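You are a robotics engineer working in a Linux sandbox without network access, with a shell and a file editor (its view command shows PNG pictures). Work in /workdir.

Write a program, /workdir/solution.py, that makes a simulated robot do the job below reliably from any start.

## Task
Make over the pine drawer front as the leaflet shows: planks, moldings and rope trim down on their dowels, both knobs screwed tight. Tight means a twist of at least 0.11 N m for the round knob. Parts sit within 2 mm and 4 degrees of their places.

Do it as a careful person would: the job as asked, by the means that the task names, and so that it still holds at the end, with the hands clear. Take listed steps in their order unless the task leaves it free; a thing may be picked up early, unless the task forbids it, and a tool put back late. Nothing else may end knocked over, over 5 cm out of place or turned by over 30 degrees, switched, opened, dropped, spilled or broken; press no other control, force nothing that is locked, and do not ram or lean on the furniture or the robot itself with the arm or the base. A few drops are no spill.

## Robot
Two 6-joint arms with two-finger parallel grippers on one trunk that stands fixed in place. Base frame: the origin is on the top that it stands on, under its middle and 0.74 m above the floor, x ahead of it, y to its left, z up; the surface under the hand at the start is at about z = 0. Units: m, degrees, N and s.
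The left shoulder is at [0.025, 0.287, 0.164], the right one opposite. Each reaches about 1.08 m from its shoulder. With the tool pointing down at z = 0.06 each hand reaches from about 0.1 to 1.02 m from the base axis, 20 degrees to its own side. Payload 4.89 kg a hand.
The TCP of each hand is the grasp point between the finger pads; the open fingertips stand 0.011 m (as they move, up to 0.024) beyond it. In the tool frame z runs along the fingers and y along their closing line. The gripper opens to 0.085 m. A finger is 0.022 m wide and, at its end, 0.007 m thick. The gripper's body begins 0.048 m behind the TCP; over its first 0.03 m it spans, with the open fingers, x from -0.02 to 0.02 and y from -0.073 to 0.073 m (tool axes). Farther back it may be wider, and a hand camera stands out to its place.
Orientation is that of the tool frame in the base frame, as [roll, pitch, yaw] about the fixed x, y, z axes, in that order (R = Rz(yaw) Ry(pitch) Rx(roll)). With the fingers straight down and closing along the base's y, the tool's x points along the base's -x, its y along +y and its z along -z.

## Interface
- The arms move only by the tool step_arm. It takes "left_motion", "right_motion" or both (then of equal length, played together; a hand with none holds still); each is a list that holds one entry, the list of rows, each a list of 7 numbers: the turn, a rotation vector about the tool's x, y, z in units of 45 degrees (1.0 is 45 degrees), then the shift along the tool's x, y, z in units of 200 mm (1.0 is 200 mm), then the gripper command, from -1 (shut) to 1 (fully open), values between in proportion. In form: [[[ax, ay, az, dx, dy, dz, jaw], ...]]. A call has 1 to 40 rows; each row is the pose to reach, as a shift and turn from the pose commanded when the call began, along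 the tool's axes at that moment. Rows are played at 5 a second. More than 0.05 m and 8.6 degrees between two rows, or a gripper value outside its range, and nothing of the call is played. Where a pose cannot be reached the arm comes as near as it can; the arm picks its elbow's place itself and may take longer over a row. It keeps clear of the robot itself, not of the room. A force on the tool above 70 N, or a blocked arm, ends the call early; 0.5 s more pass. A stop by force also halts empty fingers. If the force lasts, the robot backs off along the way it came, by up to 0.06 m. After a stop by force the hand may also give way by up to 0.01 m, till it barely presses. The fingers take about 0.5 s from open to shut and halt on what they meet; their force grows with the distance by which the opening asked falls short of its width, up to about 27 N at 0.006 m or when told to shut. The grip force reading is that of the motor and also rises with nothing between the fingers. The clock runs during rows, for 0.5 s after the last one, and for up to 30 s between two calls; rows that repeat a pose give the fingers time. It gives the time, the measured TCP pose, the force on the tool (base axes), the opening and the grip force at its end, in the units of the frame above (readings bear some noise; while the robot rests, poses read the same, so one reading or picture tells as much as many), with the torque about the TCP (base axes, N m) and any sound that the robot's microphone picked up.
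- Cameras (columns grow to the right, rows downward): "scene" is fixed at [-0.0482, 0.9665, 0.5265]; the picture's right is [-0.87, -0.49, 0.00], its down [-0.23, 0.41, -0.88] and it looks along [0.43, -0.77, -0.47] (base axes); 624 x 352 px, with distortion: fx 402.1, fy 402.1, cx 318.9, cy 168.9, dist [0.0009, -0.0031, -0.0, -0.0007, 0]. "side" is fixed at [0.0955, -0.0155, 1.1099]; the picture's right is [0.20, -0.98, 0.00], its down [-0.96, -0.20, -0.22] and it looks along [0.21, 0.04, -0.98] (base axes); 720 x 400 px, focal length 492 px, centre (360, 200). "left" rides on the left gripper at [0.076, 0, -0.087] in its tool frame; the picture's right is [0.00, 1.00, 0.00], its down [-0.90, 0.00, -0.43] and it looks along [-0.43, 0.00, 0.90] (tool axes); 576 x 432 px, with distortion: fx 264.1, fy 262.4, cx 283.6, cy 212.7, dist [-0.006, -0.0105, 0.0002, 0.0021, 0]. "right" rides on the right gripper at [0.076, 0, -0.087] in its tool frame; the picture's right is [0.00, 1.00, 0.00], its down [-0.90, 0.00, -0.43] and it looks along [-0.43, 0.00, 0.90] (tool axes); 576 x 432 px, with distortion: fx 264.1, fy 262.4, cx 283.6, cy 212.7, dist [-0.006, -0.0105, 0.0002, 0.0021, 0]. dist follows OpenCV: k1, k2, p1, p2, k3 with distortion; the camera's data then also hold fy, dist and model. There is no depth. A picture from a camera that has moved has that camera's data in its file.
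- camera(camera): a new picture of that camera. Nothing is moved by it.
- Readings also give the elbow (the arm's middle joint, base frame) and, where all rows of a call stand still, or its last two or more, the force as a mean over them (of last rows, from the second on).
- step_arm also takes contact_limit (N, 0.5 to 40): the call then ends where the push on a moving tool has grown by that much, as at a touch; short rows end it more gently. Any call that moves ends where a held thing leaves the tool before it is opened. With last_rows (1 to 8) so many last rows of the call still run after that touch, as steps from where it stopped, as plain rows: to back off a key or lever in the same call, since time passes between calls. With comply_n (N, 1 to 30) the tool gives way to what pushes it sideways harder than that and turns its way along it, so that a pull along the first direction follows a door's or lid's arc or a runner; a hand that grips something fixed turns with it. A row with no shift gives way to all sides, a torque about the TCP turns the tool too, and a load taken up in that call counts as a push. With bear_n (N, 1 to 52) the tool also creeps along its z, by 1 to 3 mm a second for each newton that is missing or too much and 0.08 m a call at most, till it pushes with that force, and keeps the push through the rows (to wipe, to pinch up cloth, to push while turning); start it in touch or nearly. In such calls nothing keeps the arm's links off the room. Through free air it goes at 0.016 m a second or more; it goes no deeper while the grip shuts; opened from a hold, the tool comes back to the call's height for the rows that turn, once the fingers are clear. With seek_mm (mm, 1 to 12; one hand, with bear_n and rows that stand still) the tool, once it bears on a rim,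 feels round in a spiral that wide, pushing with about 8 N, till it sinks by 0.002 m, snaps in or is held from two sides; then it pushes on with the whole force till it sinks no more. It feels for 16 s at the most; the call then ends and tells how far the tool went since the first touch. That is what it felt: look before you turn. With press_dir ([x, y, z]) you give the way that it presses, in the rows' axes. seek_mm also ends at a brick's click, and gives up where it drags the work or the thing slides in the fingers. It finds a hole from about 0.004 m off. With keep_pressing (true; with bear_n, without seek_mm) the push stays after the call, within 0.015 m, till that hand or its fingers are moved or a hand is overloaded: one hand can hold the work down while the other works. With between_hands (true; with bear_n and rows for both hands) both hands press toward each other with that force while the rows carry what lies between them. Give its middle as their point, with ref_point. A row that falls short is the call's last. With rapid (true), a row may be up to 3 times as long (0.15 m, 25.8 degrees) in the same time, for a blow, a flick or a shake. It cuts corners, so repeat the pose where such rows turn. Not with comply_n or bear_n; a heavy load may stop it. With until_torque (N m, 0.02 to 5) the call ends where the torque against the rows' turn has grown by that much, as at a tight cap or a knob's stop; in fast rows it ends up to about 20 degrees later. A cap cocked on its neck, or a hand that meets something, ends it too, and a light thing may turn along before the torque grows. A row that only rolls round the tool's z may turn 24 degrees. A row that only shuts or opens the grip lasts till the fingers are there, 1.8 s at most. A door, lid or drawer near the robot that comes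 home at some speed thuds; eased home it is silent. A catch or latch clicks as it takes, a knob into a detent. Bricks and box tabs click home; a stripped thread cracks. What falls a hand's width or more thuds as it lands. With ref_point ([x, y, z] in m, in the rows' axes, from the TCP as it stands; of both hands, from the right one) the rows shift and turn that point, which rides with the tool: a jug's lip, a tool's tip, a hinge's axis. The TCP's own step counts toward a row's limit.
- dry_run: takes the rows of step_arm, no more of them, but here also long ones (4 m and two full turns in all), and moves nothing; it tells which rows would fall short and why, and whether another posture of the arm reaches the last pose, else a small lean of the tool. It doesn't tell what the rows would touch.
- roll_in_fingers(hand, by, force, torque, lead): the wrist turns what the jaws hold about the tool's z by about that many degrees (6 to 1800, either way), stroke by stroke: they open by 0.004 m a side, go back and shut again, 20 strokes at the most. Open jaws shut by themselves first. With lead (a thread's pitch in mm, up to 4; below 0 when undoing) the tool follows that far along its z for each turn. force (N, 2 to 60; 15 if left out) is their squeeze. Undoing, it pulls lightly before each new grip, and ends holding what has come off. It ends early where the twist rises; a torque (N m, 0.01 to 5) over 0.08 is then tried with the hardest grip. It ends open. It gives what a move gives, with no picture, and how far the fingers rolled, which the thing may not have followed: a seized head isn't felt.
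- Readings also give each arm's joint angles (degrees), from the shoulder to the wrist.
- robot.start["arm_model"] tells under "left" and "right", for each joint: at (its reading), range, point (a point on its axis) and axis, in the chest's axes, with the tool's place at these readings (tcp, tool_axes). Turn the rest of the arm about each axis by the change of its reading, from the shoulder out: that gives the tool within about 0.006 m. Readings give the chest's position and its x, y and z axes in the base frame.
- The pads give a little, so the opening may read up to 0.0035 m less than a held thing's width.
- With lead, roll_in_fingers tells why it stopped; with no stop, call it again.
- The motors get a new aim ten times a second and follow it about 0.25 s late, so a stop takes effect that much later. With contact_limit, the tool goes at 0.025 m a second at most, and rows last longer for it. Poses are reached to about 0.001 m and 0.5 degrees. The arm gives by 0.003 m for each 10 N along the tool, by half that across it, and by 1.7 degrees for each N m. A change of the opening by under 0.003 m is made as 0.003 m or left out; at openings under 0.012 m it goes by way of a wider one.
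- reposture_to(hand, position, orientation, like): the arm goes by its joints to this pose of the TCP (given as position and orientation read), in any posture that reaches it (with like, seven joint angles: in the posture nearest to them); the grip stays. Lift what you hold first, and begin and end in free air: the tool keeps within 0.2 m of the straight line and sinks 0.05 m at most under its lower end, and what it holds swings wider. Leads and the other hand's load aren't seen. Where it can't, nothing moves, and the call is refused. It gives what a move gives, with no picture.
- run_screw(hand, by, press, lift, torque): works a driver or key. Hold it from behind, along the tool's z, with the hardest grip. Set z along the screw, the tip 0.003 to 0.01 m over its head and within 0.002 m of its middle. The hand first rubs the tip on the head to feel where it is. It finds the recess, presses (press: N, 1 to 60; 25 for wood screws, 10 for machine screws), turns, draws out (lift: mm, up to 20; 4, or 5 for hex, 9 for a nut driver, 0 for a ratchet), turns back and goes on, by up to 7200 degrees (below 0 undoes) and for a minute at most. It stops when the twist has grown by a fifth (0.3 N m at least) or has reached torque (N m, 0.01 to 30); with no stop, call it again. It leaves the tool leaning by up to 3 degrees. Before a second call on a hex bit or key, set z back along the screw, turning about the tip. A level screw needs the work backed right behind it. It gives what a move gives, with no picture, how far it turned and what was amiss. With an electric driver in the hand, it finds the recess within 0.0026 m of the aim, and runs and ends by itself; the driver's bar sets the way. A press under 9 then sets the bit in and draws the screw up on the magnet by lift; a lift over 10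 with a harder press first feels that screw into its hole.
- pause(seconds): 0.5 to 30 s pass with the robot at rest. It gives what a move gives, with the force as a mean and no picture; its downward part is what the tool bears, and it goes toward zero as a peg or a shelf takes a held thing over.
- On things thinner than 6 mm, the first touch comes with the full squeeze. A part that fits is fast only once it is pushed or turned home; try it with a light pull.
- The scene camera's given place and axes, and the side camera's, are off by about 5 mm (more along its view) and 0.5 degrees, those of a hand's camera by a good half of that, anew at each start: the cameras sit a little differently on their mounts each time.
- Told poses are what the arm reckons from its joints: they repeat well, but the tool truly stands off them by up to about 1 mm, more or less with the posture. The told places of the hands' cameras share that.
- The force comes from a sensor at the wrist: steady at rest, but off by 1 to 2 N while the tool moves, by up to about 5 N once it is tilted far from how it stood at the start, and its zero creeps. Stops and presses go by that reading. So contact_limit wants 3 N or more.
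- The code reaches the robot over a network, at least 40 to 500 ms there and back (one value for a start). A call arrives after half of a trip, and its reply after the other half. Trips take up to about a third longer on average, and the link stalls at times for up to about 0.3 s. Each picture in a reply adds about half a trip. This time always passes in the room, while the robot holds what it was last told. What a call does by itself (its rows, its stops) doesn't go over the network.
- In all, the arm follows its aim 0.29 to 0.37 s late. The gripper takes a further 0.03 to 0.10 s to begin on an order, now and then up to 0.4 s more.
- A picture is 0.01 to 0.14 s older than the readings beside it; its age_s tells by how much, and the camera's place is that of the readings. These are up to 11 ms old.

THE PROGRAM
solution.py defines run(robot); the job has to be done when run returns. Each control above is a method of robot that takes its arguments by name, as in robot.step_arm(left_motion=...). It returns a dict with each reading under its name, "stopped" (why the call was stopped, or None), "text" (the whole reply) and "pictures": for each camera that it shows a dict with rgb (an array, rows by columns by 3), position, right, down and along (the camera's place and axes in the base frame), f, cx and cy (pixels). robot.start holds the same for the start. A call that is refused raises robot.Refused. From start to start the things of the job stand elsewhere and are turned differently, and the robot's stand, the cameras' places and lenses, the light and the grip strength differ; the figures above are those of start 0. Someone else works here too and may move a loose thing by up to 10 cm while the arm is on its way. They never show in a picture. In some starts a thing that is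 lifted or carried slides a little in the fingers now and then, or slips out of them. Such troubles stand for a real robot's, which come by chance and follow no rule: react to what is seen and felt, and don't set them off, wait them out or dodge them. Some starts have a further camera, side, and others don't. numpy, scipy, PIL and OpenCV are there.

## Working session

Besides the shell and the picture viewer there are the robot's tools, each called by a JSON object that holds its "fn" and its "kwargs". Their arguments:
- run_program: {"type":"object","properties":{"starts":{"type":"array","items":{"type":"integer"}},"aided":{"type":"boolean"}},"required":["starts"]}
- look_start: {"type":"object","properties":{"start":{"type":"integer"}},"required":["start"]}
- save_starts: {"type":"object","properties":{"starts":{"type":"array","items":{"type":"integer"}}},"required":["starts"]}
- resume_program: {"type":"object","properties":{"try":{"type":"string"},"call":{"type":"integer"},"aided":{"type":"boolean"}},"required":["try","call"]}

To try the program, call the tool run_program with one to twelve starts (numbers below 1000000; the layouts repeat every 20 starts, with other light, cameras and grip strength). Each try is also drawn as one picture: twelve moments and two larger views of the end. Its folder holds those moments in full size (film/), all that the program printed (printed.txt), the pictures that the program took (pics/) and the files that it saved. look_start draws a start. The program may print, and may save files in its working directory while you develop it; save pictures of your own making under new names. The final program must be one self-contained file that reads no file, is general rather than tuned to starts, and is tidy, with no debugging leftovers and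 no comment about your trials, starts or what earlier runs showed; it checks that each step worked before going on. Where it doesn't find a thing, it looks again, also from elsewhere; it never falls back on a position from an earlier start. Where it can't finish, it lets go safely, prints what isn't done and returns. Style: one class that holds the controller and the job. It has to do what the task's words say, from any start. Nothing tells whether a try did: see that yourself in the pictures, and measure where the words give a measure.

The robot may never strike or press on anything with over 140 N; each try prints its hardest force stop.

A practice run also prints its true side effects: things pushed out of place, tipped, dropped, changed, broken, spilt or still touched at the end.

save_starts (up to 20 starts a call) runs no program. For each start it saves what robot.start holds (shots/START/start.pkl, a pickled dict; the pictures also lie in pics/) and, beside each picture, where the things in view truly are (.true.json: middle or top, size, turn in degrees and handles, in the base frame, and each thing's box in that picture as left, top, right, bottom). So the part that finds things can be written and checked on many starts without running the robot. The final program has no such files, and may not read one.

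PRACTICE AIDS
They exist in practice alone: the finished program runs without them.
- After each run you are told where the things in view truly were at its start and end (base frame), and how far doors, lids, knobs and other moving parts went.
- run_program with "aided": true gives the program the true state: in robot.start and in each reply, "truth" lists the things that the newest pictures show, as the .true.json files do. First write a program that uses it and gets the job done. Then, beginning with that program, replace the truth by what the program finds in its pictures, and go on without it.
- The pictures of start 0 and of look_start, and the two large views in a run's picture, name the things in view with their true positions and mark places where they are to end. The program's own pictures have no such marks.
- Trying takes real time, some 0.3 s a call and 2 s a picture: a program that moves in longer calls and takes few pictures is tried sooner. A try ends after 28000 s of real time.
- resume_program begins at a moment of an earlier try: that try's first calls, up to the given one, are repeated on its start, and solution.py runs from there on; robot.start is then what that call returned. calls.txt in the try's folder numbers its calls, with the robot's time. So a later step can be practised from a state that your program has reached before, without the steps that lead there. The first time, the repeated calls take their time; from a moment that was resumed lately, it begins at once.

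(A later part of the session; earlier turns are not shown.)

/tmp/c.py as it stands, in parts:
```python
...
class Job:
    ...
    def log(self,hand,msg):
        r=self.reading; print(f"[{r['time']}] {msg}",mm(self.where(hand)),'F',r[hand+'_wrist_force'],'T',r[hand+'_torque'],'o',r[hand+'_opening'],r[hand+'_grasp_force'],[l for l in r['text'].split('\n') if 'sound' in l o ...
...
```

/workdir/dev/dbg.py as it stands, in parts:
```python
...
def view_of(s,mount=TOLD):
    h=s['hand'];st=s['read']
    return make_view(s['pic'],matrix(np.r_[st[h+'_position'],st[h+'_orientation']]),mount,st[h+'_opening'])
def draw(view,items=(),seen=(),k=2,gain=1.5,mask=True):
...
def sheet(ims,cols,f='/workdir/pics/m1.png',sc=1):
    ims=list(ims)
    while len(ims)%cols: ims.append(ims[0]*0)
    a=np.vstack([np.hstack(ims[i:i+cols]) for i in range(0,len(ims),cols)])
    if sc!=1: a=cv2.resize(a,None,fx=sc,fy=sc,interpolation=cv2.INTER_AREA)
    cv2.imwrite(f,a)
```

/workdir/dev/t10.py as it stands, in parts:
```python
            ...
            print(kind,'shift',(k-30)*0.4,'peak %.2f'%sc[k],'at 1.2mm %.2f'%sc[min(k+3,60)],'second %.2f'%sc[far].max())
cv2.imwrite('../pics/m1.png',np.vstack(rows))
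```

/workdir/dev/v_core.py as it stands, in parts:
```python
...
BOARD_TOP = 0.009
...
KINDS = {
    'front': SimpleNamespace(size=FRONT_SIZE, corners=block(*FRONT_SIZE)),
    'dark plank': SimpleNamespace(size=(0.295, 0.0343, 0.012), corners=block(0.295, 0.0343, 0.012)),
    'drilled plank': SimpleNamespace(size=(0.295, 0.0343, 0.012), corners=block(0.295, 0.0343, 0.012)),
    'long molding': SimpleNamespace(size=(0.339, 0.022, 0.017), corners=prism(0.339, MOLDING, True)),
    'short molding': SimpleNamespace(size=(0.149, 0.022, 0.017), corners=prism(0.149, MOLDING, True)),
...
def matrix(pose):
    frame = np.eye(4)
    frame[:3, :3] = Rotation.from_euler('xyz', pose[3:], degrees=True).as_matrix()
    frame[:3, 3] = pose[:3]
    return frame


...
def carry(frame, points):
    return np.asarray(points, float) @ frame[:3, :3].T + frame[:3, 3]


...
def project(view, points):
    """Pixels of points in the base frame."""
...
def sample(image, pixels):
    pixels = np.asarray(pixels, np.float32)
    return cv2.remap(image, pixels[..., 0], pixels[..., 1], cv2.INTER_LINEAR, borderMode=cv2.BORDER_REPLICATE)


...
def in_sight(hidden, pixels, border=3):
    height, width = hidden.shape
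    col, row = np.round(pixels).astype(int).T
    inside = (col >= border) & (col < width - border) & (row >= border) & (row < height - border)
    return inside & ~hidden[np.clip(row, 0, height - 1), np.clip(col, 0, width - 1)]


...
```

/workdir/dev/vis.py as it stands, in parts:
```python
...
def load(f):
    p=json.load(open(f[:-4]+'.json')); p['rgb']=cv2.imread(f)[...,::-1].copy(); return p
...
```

{"fn": "run_program", "kwargs": {"starts": [20,21,22,23,25,27,28,29,35,36], "aided": true}}

```text
start 20: the program ran to its end; ended at 197 s after 155 calls; force stops 0; side effects: none; picture: runs/007_start20/film.png
truly, at the start (base frame, m): pine drawer front middle [0.298, 0.073, 0.028], turned -89.0 degrees; long molding middle [0.429, 0.076, 0.018], turned -89.0 degrees; long molding middle [0.483, 0.077, 0.018], turned 91.0 degrees; short molding middle [0.298, -0.147, 0.018], turned -179.0 degrees; short molding middle [0.3, -0.203, 0.018], turned 1.0 degrees; drilled plank middle [0.345, 0.369, 0.015], turned 1.0 degrees; dark plank middle [0.346, 0.302, 0.015], turned 1.0 degrees; dark plank middle [0.356, 0.532, 0.014], turned 13.0 degrees; rope trim middle [0.371, -0.271, 0.017], turned 1.0 degrees; round knob middle [0.433, -0.144, 0.026], turned -89.0 degrees; round knob middle [0.435, -0.206, 0.026], turned -89.0 degrees; drawer front leaflet middle [0.678, 0.114, 0.133], turned -89.0 degrees; drawer front work board middle [0.363, 0.074, 0.005], turned -89.0 degrees
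truly, at the end (base frame, m): pine drawer front middle [0.298, 0.073, 0.028], turned -89.0 degrees; long molding middle [0.429, 0.075, 0.018], turned -89.0 degrees; long molding middle [0.483, 0.077, 0.018], turned 91.0 degrees; short molding middle [0.3, -0.147, 0.018], turned -179.0 degrees; short molding middle [0.3, -0.203, 0.018], turned 1.0 degrees; drilled plank middle [0.345, 0.37, 0.015], turned 1.0 degrees; dark plank middle [0.346, 0.302, 0.015], turned 1.0 degrees; dark plank middle [0.355, 0.535, 0.013], turned 12.0 degrees; rope trim middle [0.372, -0.27, 0.017], turned 1.0 degrees; round knob middle [0.434, -0.144, 0.026], turned -88.0 degrees; round knob middle [0.435, -0.206, 0.026], turned -89.0 degrees; drawer front work board middle [0.363, 0.074, 0.005], turned -89.0 degrees; drawer front leaflet middle [0.678, 0.114, 0.133], turned -89.0 degrees

start 21: the program ran to its end; ended at 209 s after 155 calls; force stops 0; side effects: none; picture: runs/007_start21/film.png
truly, at the start (base frame, m): pine drawer front middle [0.297, 0.081, 0.028], turned -93.0 degrees; long molding middle [0.427, 0.074, 0.018], turned -93.0 degrees; long molding middle [0.481, 0.072, 0.018], turned 87.0 degrees; short molding middle [0.28, -0.138, 0.018], turned 177.0 degrees; short molding middle [0.277, -0.194, 0.018], turned -3.0 degrees; drilled plank middle [0.365, 0.373, 0.015], turned -3.0 degrees; dark plank middle [0.361, 0.306, 0.015], turned -3.0 degrees; dark plank middle [0.368, 0.44, 0.015], turned -3.0 degrees; rope trim middle [0.344, -0.267, 0.017], turned -3.0 degrees; round knob middle [0.415, -0.145, 0.026], turned -93.0 degrees; round knob middle [0.412, -0.207, 0.026], turned -93.0 degrees; drawer front leaflet middle [0.673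, 0.071, 0.133], turned -90.0 degrees; drawer front work board middle [0.361, 0.078, 0.005], turned -93.0 degrees
truly, at the end (base frame, m): pine drawer front middle [0.297, 0.081, 0.028], turned -93.0 degrees; long molding middle [0.427, 0.075, 0.018], turned -93.0 degrees; long molding middle [0.481, 0.072, 0.018], turned 87.0 degrees; short molding middle [0.28, -0.138, 0.018], turned 177.0 degrees; short molding middle [0.278, -0.194, 0.018], turned -3.0 degrees; drilled plank middle [0.365, 0.373, 0.015], turned -3.0 degrees; dark plank middle [0.361, 0.306, 0.015], turned -3.0 degrees; dark plank middle [0.368, 0.44, 0.015], turned -3.0 degrees; rope trim middle [0.345, -0.267, 0.017], turned -3.0 degrees; round knob middle [0.415, -0.146, 0.026], turned -94.0 degrees; round knob middle [0.412, -0.207, 0.026], turned -93.0 degrees; drawer front work board middle [0.361, 0.078, 0.005], turned -93.0 degrees; drawer front leaflet middle [0.673, 0.071, 0.133], turned -90.0 degrees

start 22: the program ran to its end; ended at 207 s after 150 calls; force stops 0; side effects: none; picture: runs/007_start22/film.png
truly, at the start (base frame, m): pine drawer front middle [0.307, 0.055, 0.028], turned 87.0 degrees; long molding middle [0.454, 0.1, 0.018], turned -86.0 degrees; long molding middle [0.506, 0.076, 0.018], turned 90.0 degrees; short molding middle [0.317, -0.144, 0.018], turned -180.0 degrees; short molding middle [0.317, -0.199, 0.018], turned 0.0 degrees; drilled plank middle [0.375, 0.371, 0.015], turned 0.0 degrees; dark plank middle [0.375, 0.304, 0.015], turned 0.0 degrees; dark plank middle [0.375, 0.438, 0.015], turned 0.0 degrees; rope trim middle [0.387, -0.269, 0.017], turned 0.0 degrees; round knob middle [0.452, -0.144, 0.026],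 turned -90.0 degrees; round knob middle [0.452, -0.206, 0.026], turned -90.0 degrees; drawer front leaflet middle [0.682, 0.076, 0.133], turned -90.0 degrees; drawer front work board middle [0.387, 0.076, 0.005], turned -90.0 degrees
truly, at the end (base frame, m): pine drawer front middle [0.307, 0.056, 0.028], turned 87.0 degrees; long molding middle [0.454, 0.101, 0.018], turned -86.0 degrees; long molding middle [0.506, 0.076, 0.018], turned 90.0 degrees; short molding middle [0.318, -0.144, 0.018], turned -180.0 degrees; short molding middle [0.317, -0.199, 0.018], turned 0.0 degrees; drilled plank middle [0.375, 0.371, 0.015], turned 0.0 degrees; dark plank middle [0.376, 0.304, 0.015], turned 0.0 degrees; dark plank middle [0.375, 0.438, 0.015], turned 0.0 degrees; rope trim middle [0.388, -0.269, 0.017], turned 0.0 degrees; round knob middle [0.452, -0.144, 0.026], turned -90.0 degrees; round knob middle [0.452, -0.206, 0.026], turned -90.0 degrees; drawer front work board middle [0.387, 0.076, 0.005], turned -90.0 degrees; drawer front leaflet middle [0.682, 0.076, 0.133], turned -90.0 degrees
   SHORT [0.4, -1.9, 29.83, -0.2, -0.2, 23.2] ; short by 0.003 m and 9.0 degrees)
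right joints allow a turn about the tool's z of: [0.0, -350.0]
chest position: [0.0001, 0.0, 0.1639]
chest axes: [[1.0, 0.0, 0.0], [0.0, 1.0, 0.0], [0.0, 0.0, 1.0]]
missed knob [ -0.56828115  -1.71648011 -53.7046623   66.8          0.        ]
   SHORT [0.9, -2.8, -21.67, -0.5, -0.1, 22.9] ; short by 0.005 m and 6.0 degrees)
right joints allow a turn about the tool's z of: [0.0, -350.0]
chest position: [0.0001, 0.0, 0.1639]
chest axes: [[1.0, 0.0, 0.0], [0.0, 1.0, 0.0], [0.0, 0.0, 1.0]]

start 23: the program ran to its end; ended at 213 s after 155 calls; force stops 0; side effects: none; picture: runs/007_start23/film.png
truly, at the start (base frame, m): pine drawer front middle [0.31, 0.02, 0.028], turned -91.0 degrees; long molding middle [0.44, 0.018, 0.018], turned -91.0 degrees; long molding middle [0.507, -0.061, 0.018], turned 94.0 degrees; short molding middle [0.301, -0.2, 0.018], turned 179.0 degrees; short molding middle [0.3, -0.255, 0.018], turned -1.0 degrees; drilled plank middle [0.367, 0.314, 0.015], turned -1.0 degrees; dark plank middle [0.366, 0.247, 0.015], turned -1.0 degrees; dark plank middle [0.368, 0.381, 0.015], turned -1.0 degrees; rope trim middle [0.369, -0.326, 0.017], turned -1.0 degrees; round knob middle [0.436, -0.202, 0.026], turned -91.0 degrees; round knob middle [0.432, -0.28, 0.026], turned -20.0 degrees; drawer front leaflet middle [0.682, 0.01, 0.133], turned -90.0 degrees; drawer front work board middle [0.375, 0.019, 0.005], turned -91.0 degrees
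truly, at the end (base frame, m): pine drawer front middle [0.31, 0.02, 0.028], turned -91.0 degrees; long molding middle [0.44, 0.018, 0.018], turned -91.0 degrees; long molding middle [0.508, -0.059, 0.018], turned 94.0 degrees; short molding middle [0.302, -0.2, 0.018], turned 179.0 degrees; short molding middle [0.3, -0.255, 0.018], turned -1.0 degrees; drilled plank middle [0.368, 0.315, 0.015], turned -1.0 degrees; dark plank middle [0.366, 0.247, 0.015], turned -1.0 degrees; dark plank middle [0.368, 0.381, 0.015], turned -1.0 degrees; rope trim middle [0.37, -0.326, 0.017], turned -1.0 degrees; round knob middle [0.438, -0.202, 0.026], turned -92.0 degrees; round knob middle [0.432, -0.28, 0.026], turned -20.0 degrees; drawer front work board middle [0.375, 0.019, 0.005], turned -91.0 degrees; drawer front leaflet middle [0.682, 0.01, 0.133], turned -90.0 degrees

start 25: the program ran to its end; ended at 231 s after 155 calls; force stops 0; side effects: none; picture: runs/007_start25/film.png
truly, at the start (base frame, m): pine drawer front middle [0.304, 0.072, 0.028], turned -89.0 degrees; long molding middle [0.434, 0.076, 0.018], turned -89.0 degrees; long molding middle [0.488, 0.077, 0.018], turned 91.0 degrees; short molding middle [0.304, -0.148, 0.018], turned -179.0 degrees; short molding middle [0.306, -0.203, 0.018], turned 1.0 degrees; drilled plank middle [0.349, 0.369, 0.015], turned 1.0 degrees; dark plank middle [0.351, 0.302, 0.015], turned 1.0 degrees; dark plank middle [0.347, 0.499, 0.015], turned 160.0 degrees; rope trim middle [0.377, -0.271, 0.017], turned 1.0 degrees; round knob middle [0.439, -0.144, 0.026], turned -89.0 degrees; round knob middle [0.441, -0.206, 0.026], turned -89.0 degrees; drawer front leaflet middle [0.682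, 0.076, 0.133], turned -90.0 degrees; drawer front work board middle [0.368, 0.074, 0.005], turned -89.0 degrees
truly, at the end (base frame, m): pine drawer front middle [0.303, 0.072, 0.028], turned -89.0 degrees; long molding middle [0.434, 0.076, 0.018], turned -89.0 degrees; long molding middle [0.488, 0.077, 0.018], turned 91.0 degrees; short molding middle [0.325, -0.148, 0.018], turned -179.0 degrees; short molding middle [0.306, -0.203, 0.018], turned 1.0 degrees; drilled plank middle [0.348, 0.37, 0.015], turned 1.0 degrees; dark plank middle [0.353, 0.302, 0.015], turned 2.0 degrees; dark plank middle [0.347, 0.499, 0.015], turned 160.0 degrees; rope trim middle [0.378, -0.271, 0.017], turned 1.0 degrees; round knob middle [0.44, -0.144, 0.026], turned -88.0 degrees; round knob middle [0.441, -0.206, 0.026], turned -89.0 degrees; drawer front work board middle [0.369, 0.074, 0.005], turned -89.0 degrees; drawer front leaflet middle [0.682, 0.076, 0.133], turned -90.0 degrees
   STOP stopped in row 9 (left hand): the held thing left the tool; the comman
EVENT drilled plank 0 back t 80.3 d [-0.7, 1.2, -11.8, 0.0, 0.0] o 0.0344 0.0 24.0 ([0.348, 0.37, 0.015], 1.0, 0, [0.009, 0.021]) []
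   ends ([0.348, 0.37, 0.015], 1.0, 0, [0.009, 0.021])

start 27: the program ran to its end; ended at 215 s after 150 calls; force stops 0; side effects: none; picture: runs/007_start27/film.png
truly, at the start (base frame, m): pine drawer front middle [0.272, 0.076, 0.028], turned -90.0 degrees; long molding middle [0.403, 0.076, 0.018], turned -90.0 degrees; long molding middle [0.449, 0.057, 0.018], turned 93.0 degrees; short molding middle [0.267, -0.144, 0.018], turned -180.0 degrees; short molding middle [0.267, -0.199, 0.018], turned 0.0 degrees; drilled plank middle [0.325, 0.371, 0.015], turned 0.0 degrees; dark plank middle [0.325, 0.304, 0.015], turned 0.0 degrees; dark plank middle [0.325, 0.438, 0.015], turned 0.0 degrees; rope trim middle [0.337, -0.269, 0.017], turned 0.0 degrees; round knob middle [0.402, -0.144, 0.026], turned -90.0 degrees; round knob middle [0.417, -0.204, 0.026], turned -69.0 degrees; drawer front leaflet middle [0.628, 0.069, 0.133], turned -90.0 degrees; drawer front work board middle [0.337, 0.076, 0.005], turned -90.0 degrees
truly, at the end (base frame, m): pine drawer front middle [0.272, 0.076, 0.028], turned -90.0 degrees; long molding middle [0.403, 0.077, 0.018], turned -90.0 degrees; long molding middle [0.449, 0.057, 0.018], turned 93.0 degrees; short molding middle [0.268, -0.144, 0.018], turned -180.0 degrees; short molding middle [0.267, -0.199, 0.018], turned 0.0 degrees; drilled plank middle [0.325, 0.37, 0.015], turned 0.0 degrees; dark plank middle [0.325, 0.302, 0.015], turned 0.0 degrees; dark plank middle [0.325, 0.438, 0.015], turned 0.0 degrees; rope trim middle [0.338, -0.269, 0.017], turned 0.0 degrees; round knob middle [0.402, -0.144, 0.026], turned -90.0 degrees; round knob middle [0.355, -0.188, 0.026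], turned -71.0 degrees; drawer front work board middle [0.337, 0.076, 0.005], turned -90.0 degrees; drawer front leaflet middle [0.628, 0.069, 0.133], turned -90.0 degrees
EVENT short molding 0 out t 127.8 d [-0.0, -0.6, -2.6, 0.1, 1.0] o 0.0216 0.0216 44.0 ([0.269, -0.034, 0.07], -135.0, 1, [0.061, 0.079]) []
   SHORT [0.9, -0.9, 30.63, -0.1, -0.1, 25.6] ; short by 0.002 m and 5.0 degrees)
right joints allow a turn about the tool's z of: [0.0, -350.0]
chest position: [0.0001, -0.0, 0.164]
chest axes: [[1.0, 0.0, 0.0], [0.0, 1.0, 0.0], [0.0, 0.0, 1.0]]
missed knob [  0.32765106  -1.10540308 -54.50266717  64.4          0.        ]
   SHORT [0.5, -1.9, -21.87, -0.2, -0.1, 25.3] ; short by 0.005 m and 6.0 degrees)
right joints allow a turn about the tool's z of: [0.0, -350.0]
chest position: [0.0001, -0.0, 0.164]
chest axes: [[1.0, 0.0, 0.0], [0.0, 1.0, 0.0], [0.0, 0.0, 1.0]]

start 28: the program ran to its end; ended at 249 s after 150 calls; force stops 0; side effects: none; picture: runs/007_start28/film.png
truly, at the start (base frame, m): pine drawer front middle [0.322, 0.076, 0.028], turned -90.0 degrees; long molding middle [0.453, 0.076, 0.018], turned -90.0 degrees; long molding middle [0.506, 0.076, 0.018], turned 90.0 degrees; short molding middle [0.317, -0.144, 0.018], turned -180.0 degrees; short molding middle [0.317, -0.199, 0.018], turned 0.0 degrees; drilled plank middle [0.375, 0.371, 0.015], turned 0.0 degrees; dark plank middle [0.375, 0.304, 0.015], turned 0.0 degrees; dark plank middle [0.382, 0.474, 0.015], turned 161.0 degrees; rope trim middle [0.387, -0.269, 0.017], turned 0.0 degrees; round knob middle [0.452, -0.144, 0.026], turned -90.0 degrees; round knob middle [0.452, -0.206, 0.026], turned -90.0 degrees; drawer front leaflet middle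 [0.677, 0.081, 0.133], turned -89.0 degrees; drawer front work board middle [0.387, 0.076, 0.005], turned -90.0 degrees
truly, at the end (base frame, m): pine drawer front middle [0.322, 0.076, 0.028], turned -90.0 degrees; long molding middle [0.453, 0.076, 0.018], turned -90.0 degrees; long molding middle [0.506, 0.076, 0.018], turned 90.0 degrees; short molding middle [0.318, -0.144, 0.018], turned -180.0 degrees; short molding middle [0.317, -0.199, 0.018], turned 0.0 degrees; drilled plank middle [0.375, 0.371, 0.015], turned 0.0 degrees; dark plank middle [0.375, 0.304, 0.015], turned 0.0 degrees; dark plank middle [0.382, 0.474, 0.015], turned 161.0 degrees; rope trim middle [0.388, -0.269, 0.017], turned 0.0 degrees; round knob middle [0.453, -0.144, 0.026], turned -90.0 degrees; round knob middle [0.452, -0.206, 0.026], turned -90.0 degrees; drawer front work board middle [0.387, 0.076, 0.005], turned -90.0 degrees; drawer front leaflet middle [0.677, 0.081, 0.133], turned -89.0 degrees
EVENT dark plank 0 back t 51.9 d [-0.3, -0.3, -2.6, -0.3, 0.0] o 0.0339 0.0339 32.0 ([0.375, 0.304, 0.025], 0.0, 0, [0.018, 0.031]) []
EVENT long molding 0 out t 108.9 d [-0.2, -0.5, -2.4, 0.2, 0.0] o 0.0216 0.0216 31.9 ([0.387, 0.076, 0.07], -45.0, 0, [0.061, 0.079]) []
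   SHORT [0.5, -1.2, 29.03, -0.5, -0.2, 23.3] ; short by 0.004 m and 9.0 degrees)
right joints allow a turn about the tool's z of: [0.0, -350.0]
chest position: [0.0002, 0.0, 0.1639]
chest axes: [[1.0, 0.0, 0.0], [0.0, 1.0, 0.0], [0.0, 0.0, 1.0]]
missed knob [ -0.24207006  -0.9299728  -52.90960738  66.6          0.        ]
   SHORT [0.8, -3.1, -21.97, -0.5, 0.2, 23.0] ; short by 0.005 m and 6.0 degrees)
right joints allow a turn about the tool's z of: [0.0, -350.0]
chest position: [0.0002, 0.0, 0.1639]
chest axes: [[1.0, 0.0, 0.0], [0.0, 1.0, 0.0], [0.0, 0.0, 1.0]]

start 29: the program ran to its end; ended at 197 s after 155 calls; force stops 0; side effects: none; picture: runs/007_start29/film.png
truly, at the start (base frame, m): pine drawer front middle [0.293, 0.072, 0.028], turned -91.0 degrees; long molding middle [0.424, 0.07, 0.018], turned -91.0 degrees; long molding middle [0.478, 0.07, 0.018], turned 89.0 degrees; short molding middle [0.286, -0.148, 0.018], turned 179.0 degrees; short molding middle [0.285, -0.203, 0.018], turned -1.0 degrees; drilled plank middle [0.35, 0.366, 0.015], turned -1.0 degrees; dark plank middle [0.349, 0.299, 0.015], turned -1.0 degrees; dark plank middle [0.35, 0.433, 0.015], turned -1.0 degrees; rope trim middle [0.374, -0.263, 0.017], turned 178.0 degrees; round knob middle [0.421, -0.149, 0.026], turned -91.0 degrees; round knob middle [0.42, -0.211, 0.026], turned -91.0 degrees; drawer front leaflet middle [0.667, 0.064, 0.133], turned -88.0 degrees; drawer front work board middle [0.358, 0.071, 0.005], turned -91.0 degrees
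truly, at the end (base frame, m): pine drawer front middle [0.293, 0.072, 0.028], turned -91.0 degrees; long molding middle [0.424, 0.071, 0.018], turned -91.0 degrees; long molding middle [0.478, 0.07, 0.018], turned 89.0 degrees; short molding middle [0.286, -0.15, 0.018], turned 179.0 degrees; short molding middle [0.285, -0.203, 0.018], turned -1.0 degrees; drilled plank middle [0.35, 0.366, 0.015], turned -1.0 degrees; dark plank middle [0.35, 0.299, 0.015], turned -1.0 degrees; dark plank middle [0.35, 0.433, 0.015], turned -1.0 degrees; rope trim middle [0.374, -0.264, 0.017], turned 178.0 degrees; round knob middle [0.421, -0.151, 0.026], turned -91.0 degrees; round knob middle [0.42, -0.211, 0.026], turned -91.0 degrees; drawer front work board middle [0.358, 0.071, 0.005], turned -91.0 degrees; drawer front leaflet middle [0.667, 0.064, 0.133], turned -88.0 degrees

start 35: the program ran to its end; ended at 201 s after 155 calls; force stops 0; side effects: none; picture: runs/007_start35/film.png
truly, at the start (base frame, m): pine drawer front middle [0.315, 0.073, 0.028], turned -91.0 degrees; long molding middle [0.446, 0.07, 0.018], turned -91.0 degrees; long molding middle [0.499, 0.07, 0.018], turned 89.0 degrees; short molding middle [0.306, -0.147, 0.018], turned 179.0 degrees; short molding middle [0.287, -0.198, 0.018], turned -170.0 degrees; drilled plank middle [0.373, 0.367, 0.015], turned -1.0 degrees; dark plank middle [0.372, 0.3, 0.015], turned -1.0 degrees; dark plank middle [0.374, 0.434, 0.015], turned -1.0 degrees; rope trim middle [0.374, -0.273, 0.017], turned -1.0 degrees; round knob middle [0.441, -0.149, 0.026], turned -91.0 degrees; round knob middle [0.44, -0.211, 0.026], turned -91.0 degrees; drawer front leaflet middle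 [0.682, 0.076, 0.133], turned -90.0 degrees; drawer front work board middle [0.38, 0.072, 0.005], turned -91.0 degrees
truly, at the end (base frame, m): pine drawer front middle [0.315, 0.073, 0.028], turned -91.0 degrees; long molding middle [0.445, 0.071, 0.018], turned -91.0 degrees; long molding middle [0.499, 0.07, 0.018], turned 89.0 degrees; short molding middle [0.307, -0.147, 0.018], turned 179.0 degrees; short molding middle [0.287, -0.198, 0.018], turned -170.0 degrees; drilled plank middle [0.399, 0.367, 0.015], turned -1.0 degrees; dark plank middle [0.372, 0.3, 0.015], turned -1.0 degrees; dark plank middle [0.374, 0.434, 0.015], turned -1.0 degrees; rope trim middle [0.375, -0.273, 0.017], turned -1.0 degrees; round knob middle [0.442, -0.149, 0.026], turned -92.0 degrees; round knob middle [0.44, -0.211, 0.026], turned -91.0 degrees; drawer front work board middle [0.38, 0.072, 0.005], turned -91.0 degrees; drawer front leaflet middle [0.682, 0.076, 0.133], turned -90.0 degrees

start 36: the program ran to its end; ended at 196 s after 150 calls; force stops 0; side effects: none; picture: runs/007_start36/film.png
truly, at the start (base frame, m): pine drawer front middle [0.277, 0.025, 0.028], turned -90.0 degrees; long molding middle [0.407, 0.024, 0.018], turned -90.0 degrees; long molding middle [0.461, 0.024, 0.018], turned 90.0 degrees; short molding middle [0.27, -0.195, 0.018], turned 180.0 degrees; short molding middle [0.27, -0.25, 0.018], turned 0.0 degrees; drilled plank middle [0.331, 0.32, 0.015], turned 0.0 degrees; dark plank middle [0.331, 0.253, 0.015], turned 0.0 degrees; dark plank middle [0.328, 0.458, 0.015], turned 10.0 degrees; rope trim middle [0.34, -0.32, 0.017], turned 0.0 degrees; round knob middle [0.405, -0.196, 0.026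], turned -90.0 degrees; round knob middle [0.405, -0.258, 0.026], turned -90.0 degrees; drawer front leaflet middle [0.632, 0.026, 0.133], turned -90.0 degrees; drawer front work board middle [0.342, 0.025, 0.005], turned -90.0 degrees
truly, at the end (base frame, m): pine drawer front middle [0.277, 0.025, 0.028], turned -90.0 degrees; long molding middle [0.402, -0.016, 0.018], turned -92.0 degrees; long molding middle [0.461, 0.024, 0.018], turned 90.0 degrees; short molding middle [0.272, -0.195, 0.018], turned -180.0 degrees; short molding middle [0.27, -0.25, 0.018], turned 0.0 degrees; drilled plank middle [0.331, 0.32, 0.015], turned 0.0 degrees; dark plank middle [0.331, 0.253, 0.015], turned 0.0 degrees; dark plank middle [0.328, 0.458, 0.015], turned 10.0 degrees; rope trim middle [0.341, -0.32, 0.017], turned 0.0 degrees; round knob middle [0.405, -0.196, 0.026], turned -89.0 degrees; round knob middle [0.405, -0.258, 0.026], turned -90.0 degrees; drawer front work board middle [0.342, 0.025, 0.005], turned -90.0 degrees; drawer front leaflet middle [0.632, 0.026, 0.133], turned -90.0 degrees
EVENT long molding 0 back t 88.5 d [-0.2, -0.1, 3.4, 0.7, 5.0] o 0.0216 0.0216 41.9 ([0.407, -0.015, 0.034], -90.0, 5, [0.01, 0.058]) []
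   SHORT [0.6, -1.2, 28.03, -0.0, 0.1, 18.6] ort by 0.002 m and 5.0 degrees)
right joints allow a turn about the tool's z of: [0.0, -350.0]
chest position: [0.0002, -0.0001, 0.1641]
chest axes: [[1.0, 0.0, 0.0], [0.0, 1.0, 0.0], [0.0, 0.0, 1.0]]
missed knob [  0.18171544  -1.3873819  -51.8974195   72.4          0.        ]
   SHORT [0.7, -2.1, -23.07, -0.4, 0.1, 18.2] ort by 0.008 m and 6.0 degrees)
right joints allow a turn about the tool's z of: [0.0, -350.0]
chest position: [0.0002, -0.0001, 0.1641]
chest axes: [[1.0, 0.0, 0.0], [0.0, 1.0, 0.0], [0.0, 0.0, 1.0]]
```

```bash
cd /workdir/dev; cat > t11.py <<'E'
from dbg import *
import time
CELL=0.002; X0,X1,Y0,Y1=0.08,0.68,-0.56,0.68
def ortho(views,z=0.019):
    xs=np.arange(X0,X1,CELL); ys=np.arange(Y0,Y1,CELL)
    g=np.stack([*np.meshgrid(xs,ys,indexing='ij'),np.full((len(xs),len(ys)),z)],-1)
    out=np.zeros(g.shape,np.float32); wsum=np.zeros(g.shape[:2],np.float32)
    for v in views:
        px=project(v,g); ok=in_sight(v.gripper,px.reshape(-1,2)).reshape(g.shape[:2])
        ray=g-v.camera[:3,3]; c=-ray[...,2]/np.linalg.norm(ray,axis=-1)
        w=(ok*c**40).astype(np.float32)*np.minimum(cv2.distanceTransform(ok.astype(np.uint8),cv2.DIST_L2,3)/10,1)
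        out+=sample(cv2.GaussianBlur(v.image,(0,0),0.6),px)*w[...,None]; wsum+=w
    return out/np.maximum(wsum,1e-20)[...,None]
ims=[]
for n in (20,21,22,23,25,27,28,29,35,36):
    S=pickle.load(open(f'../runs/007_start{n}/shots.pkl','rb'))
    V=[view_of(s) for s in S if s['tag']=='survey']
    t=time.time(); o=ortho(V); print(time.time()-t)
    o=o*110/np.median(o[60:220,100:500,1])
    ims.append(np.clip(o[::-1,::-1,::-1],0,255).astype(np.uint8))
sheet(ims[:9],3)
E
python t11.py | tail -1
```

```text
0.09763693809509277
```

View /workdir/pics/m1.png

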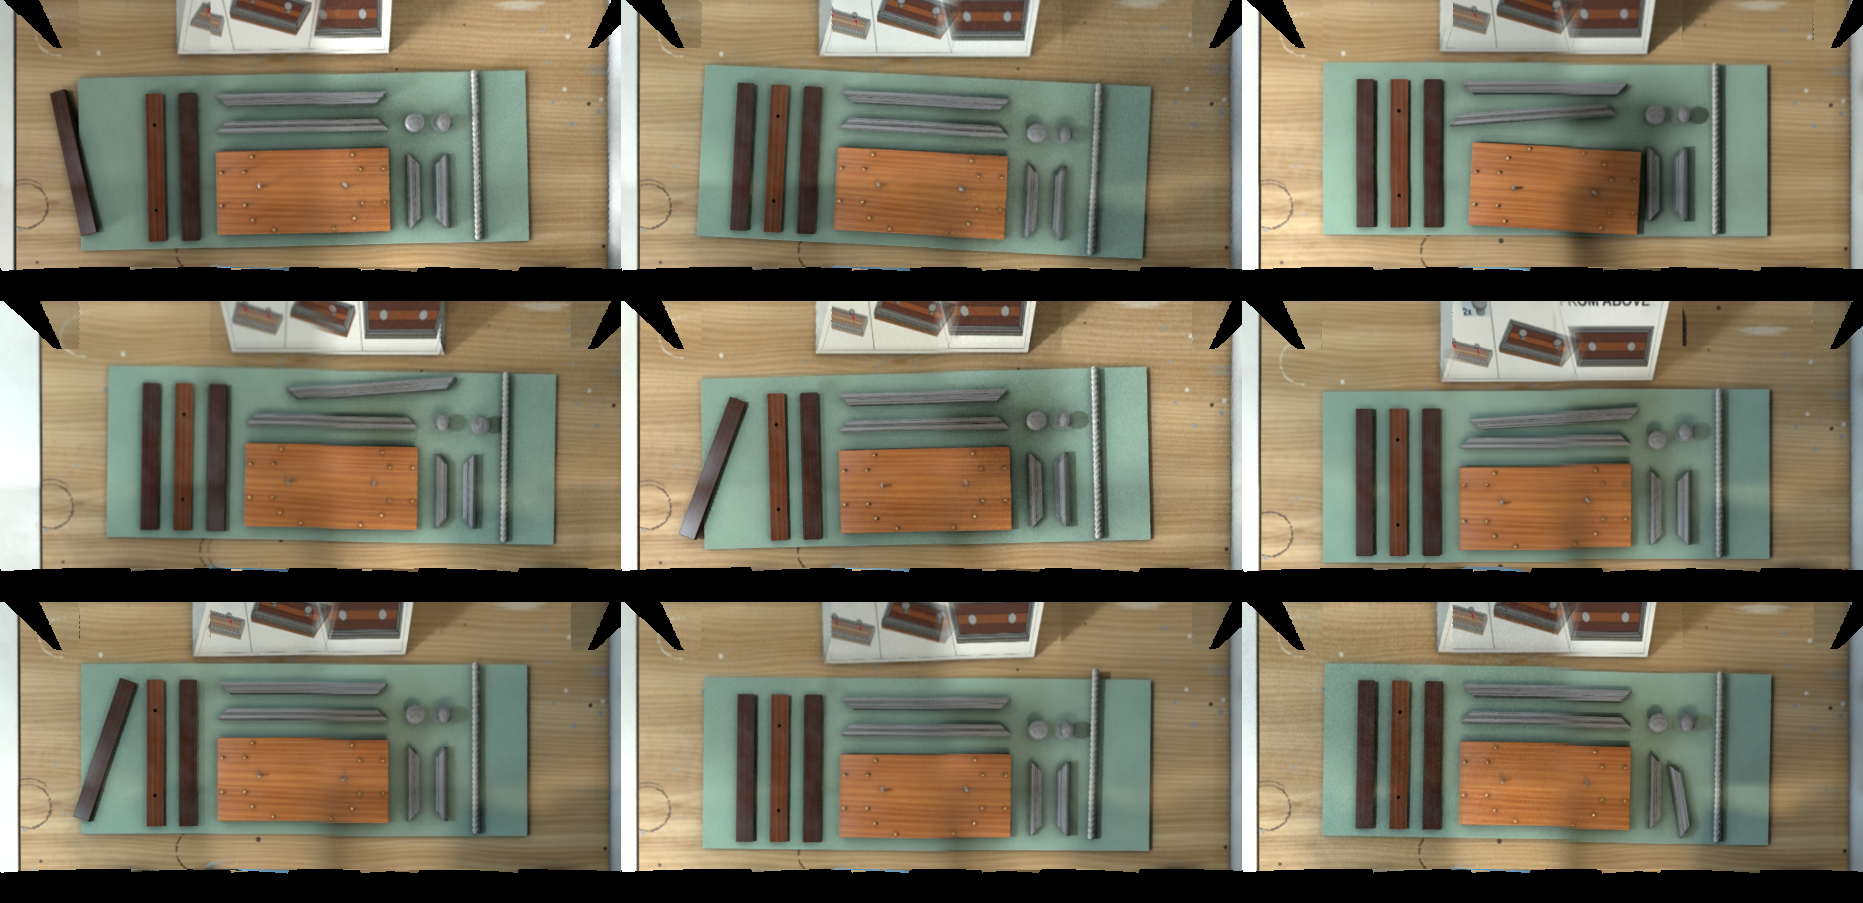

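```bash
cd /workdir/dev; cat > t12.py <<'E'
from dbg import *
import collections
St=collections.defaultdict(list)
for n in (20,21,22,23,25,27,28,29,35,36):
    S=pickle.load(open(f'../runs/007_start{n}/shots.pkl','rb'))
    for s in S:
        if s['tag']!='survey': continue
        v=view_of(s); im=cv2.GaussianBlur(v.image,(0,0),0.8)
        Lg=np.log(im+3); a=Lg[...,1]-(Lg[...,0]+Lg[...,2])/2; u=Lg[...,0]-Lg[...,2]
        bm=(a>0.1)&(u<0.1)&~v.gripper; ref=np.median(Lg[...,1][bm]); F=np.stack([a,u,Lg[...,1]-ref],-1).astype(np.float32)
        St['board'].append(F[bm][::50])
        for t in s['truth']:
            k=[k for k in KINDS if t['name'].endswith(k)]
            if t['name'].endswith('board'):
                g=np.c_[np.random.uniform(-.44,.44,300),np.random.uniform(0.18,0.195,300)*np.random.choice([-1,1],300),np.zeros(300)]
                p=carry(matrix([*t['centre'][:2],0,0,0,t['yaw']]),g); k='table'
            elif k:
                k=k[0]; L,W,H=KINDS[k].size
                g=np.c_[np.random.uniform(-.35,.35,200)*L,np.random.uniform(-.25,.25,200)*W,np.full(200,H-0.002)]
                p=carry(matrix([*t['centre'][:2],BOARD_TOP,0,0,t['yaw']]),g)
            else: continue
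            px=project(v,p); ray=p-v.camera[:3,3]; ok=in_sight(v.gripper,px)&(-ray[:,2]/np.linalg.norm(ray,axis=1)>0.85)
            if ok.any(): St[k].append(sample(F,px[ok][None])[0])
import matplotlib; matplotlib.use('Agg'); import matplotlib.pyplot as P
f,ax=P.subplots(1,2,figsize=(15,6))
for k,v in St.items():
    v=np.vstack(v); print(k.ljust(14),*[np.round(np.percentile(v[:,i],[2,16,50,84,98]),2) for i in range(3)])
    v=v[np.random.choice(len(v),1200)]; ax[0].scatter(v[:,1],v[:,0],s=2,label=k); ax[1].scatter(v[:,1],v[:,2],s=2)
ax[0].legend(markerscale=5); P.tight_layout(); P.savefig('../pics/m1.png',dpi=80)
E
python t12.py
```

```text
Traceback (most recent call last):
  File "/workdir/dev/t12.py", line 24, in <module>
    import matplotlib; matplotlib.use('Agg'); import matplotlib.pyplot as P
    ^^^^^^^^^^^^^^^^^
ModuleNotFoundError: No module named 'matplotlib'
```

```bash
cd /workdir/dev; python - <<'E'
s=open('t12.py').read()
s=s[:s.index('import matplotlib')]+'''
im=np.full((500,1400,3),255,np.uint8); cols=[(0,160,0),(0,200,200),(0,120,255),(0,0,0),(0,0,200),(255,0,0),(255,0,255),(200,200,0),(120,120,120)]
for (k,v),c in zip(St.items(),cols):
    v=np.vstack(v); print(k.ljust(14),*[np.round(np.percentile(v[:,i],[2,16,50,84,98]),2) for i in range(3)])
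    for a,u,l in v[np.random.choice(len(v),1500)]:
        cv2.circle(im,(int(150+u*330),int(250-a*1100)),1,c,-1); cv2.circle(im,(int(850+u*330),int(180-l*170)),1,c,-1)
    cv2.putText(im,k,(560,20+18*cols.index(c)),0,0.5,c,1)
cv2.imwrite('../pics/m1.png',im)
'''
open('t12.py','w').write(s)
E
python t12.py
```

```text
board          [0.11 0.13 0.14 0.15 0.17] [-0.16 -0.11 -0.07 -0.01  0.07] [-0.94 -0.32 -0.    0.17  0.3 ]
short molding  [-0.01  0.    0.01  0.02  0.03] [-0.08 -0.05 -0.03  0.03  0.09] [-0.63 -0.36 -0.17 -0.04  0.08]
rope trim      [0.02 0.03 0.03 0.04 0.08] [-0.09 -0.02  0.01  0.03  0.06] [-0.44 -0.05  0.16  0.28  0.36]
knob           [-0.01  0.    0.01  0.02  0.04] [-0.06 -0.03 -0.01  0.02  0.05] [-0.34 -0.19 -0.09  0.04  0.17]
table          [0.04 0.06 0.07 0.08 0.11] [0.14 0.37 0.44 0.49 0.54] [-0.51 -0.22 -0.06  0.07  0.19]
front          [-0.02  0.02  0.05  0.07  0.09] [0.58 0.84 0.92 0.99 1.06] [-0.7  -0.37 -0.23 -0.11 -0.  ]
long molding   [-0.01  0.    0.01  0.02  0.04] [-0.05 -0.03 -0.    0.04  0.1 ] [-0.74 -0.36 -0.17 -0.05  0.05]
drilled plank  [-0.09 -0.07 -0.06 -0.04 -0.02] [0.09 0.72 0.84 0.93 1.03] [-1.02 -0.86 -0.77 -0.67  0.11]
dark plank     [-0.14 -0.11 -0.09 -0.05 -0.02] [-0.06  0.08  0.37  0.57  0.71] [-1.34 -1.15 -0.91 -0.4   0.02]
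```

View /workdir/pics/m1.png

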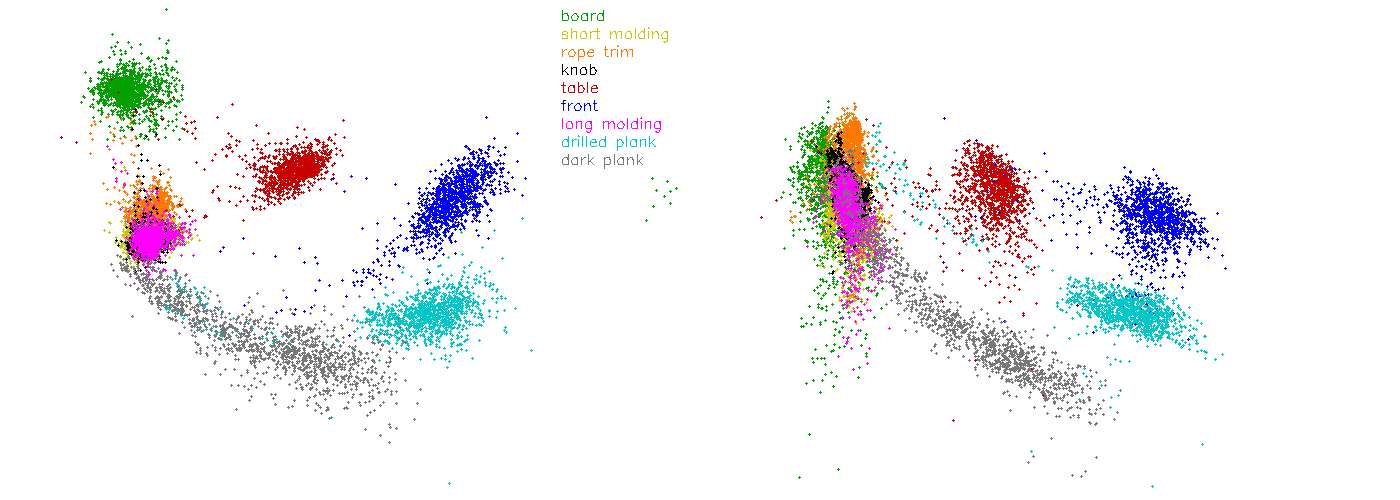

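```bash
cd /workdir/dev; cat > t13.py <<'E'
from dbg import *
import glob
S=pickle.load(open('../runs/005_start1/shots.pkl','rb'))
ims=[]
def crop(v,p,items=(),r=45,k=5,gain=1.8):
    im=cv2.rotate(draw(v,items,k=k,gain=gain,mask=False),cv2.ROTATE_180); c=np.round(project(v,p)).astype(int)
    im=np.pad(im,((r*k,r*k),(r*k,r*k),(0,0))); return cv2.rotate(im[c[1]*k:(c[1]+2*r)*k,c[0]*k:(c[0]+2*r)*k],cv2.ROTATE_180)
pose=[0.3455,-0.267,0.009,0,0,-2.97]
v=view_of(S[71],S[71]['mount']); ims.append(crop(v,carry(matrix(pose),[0.17,0,0.008]),[(KINDS['rope trim'].corners,pose)]))
v=view_of(S[82],S[82]['mount']); ims.append(crop(v,[0.2325,0.272,0.042]))
v=view_of(S[90],S[90]['mount']); ims.append(crop(v,[0.2145,-0.068,0.042]))
v=view_of(S[89],S[89]['mount']); ims.append(crop(v,[0.306,0.15,0.056]))
for f in sorted(glob.glob('../runs/006_start1/pics/*right.png'))[-13:-8]:
    a=cv2.rotate(cv2.imread(f),cv2.ROTATE_180); ims.append(cv2.resize(np.clip(a[60:330,150:420]*1.8,0,255).astype(np.uint8),(450,450),interpolation=cv2.INTER_CUBIC))
sheet(ims[:8],4)
E
python t13.py
```

```text
(no output)
```

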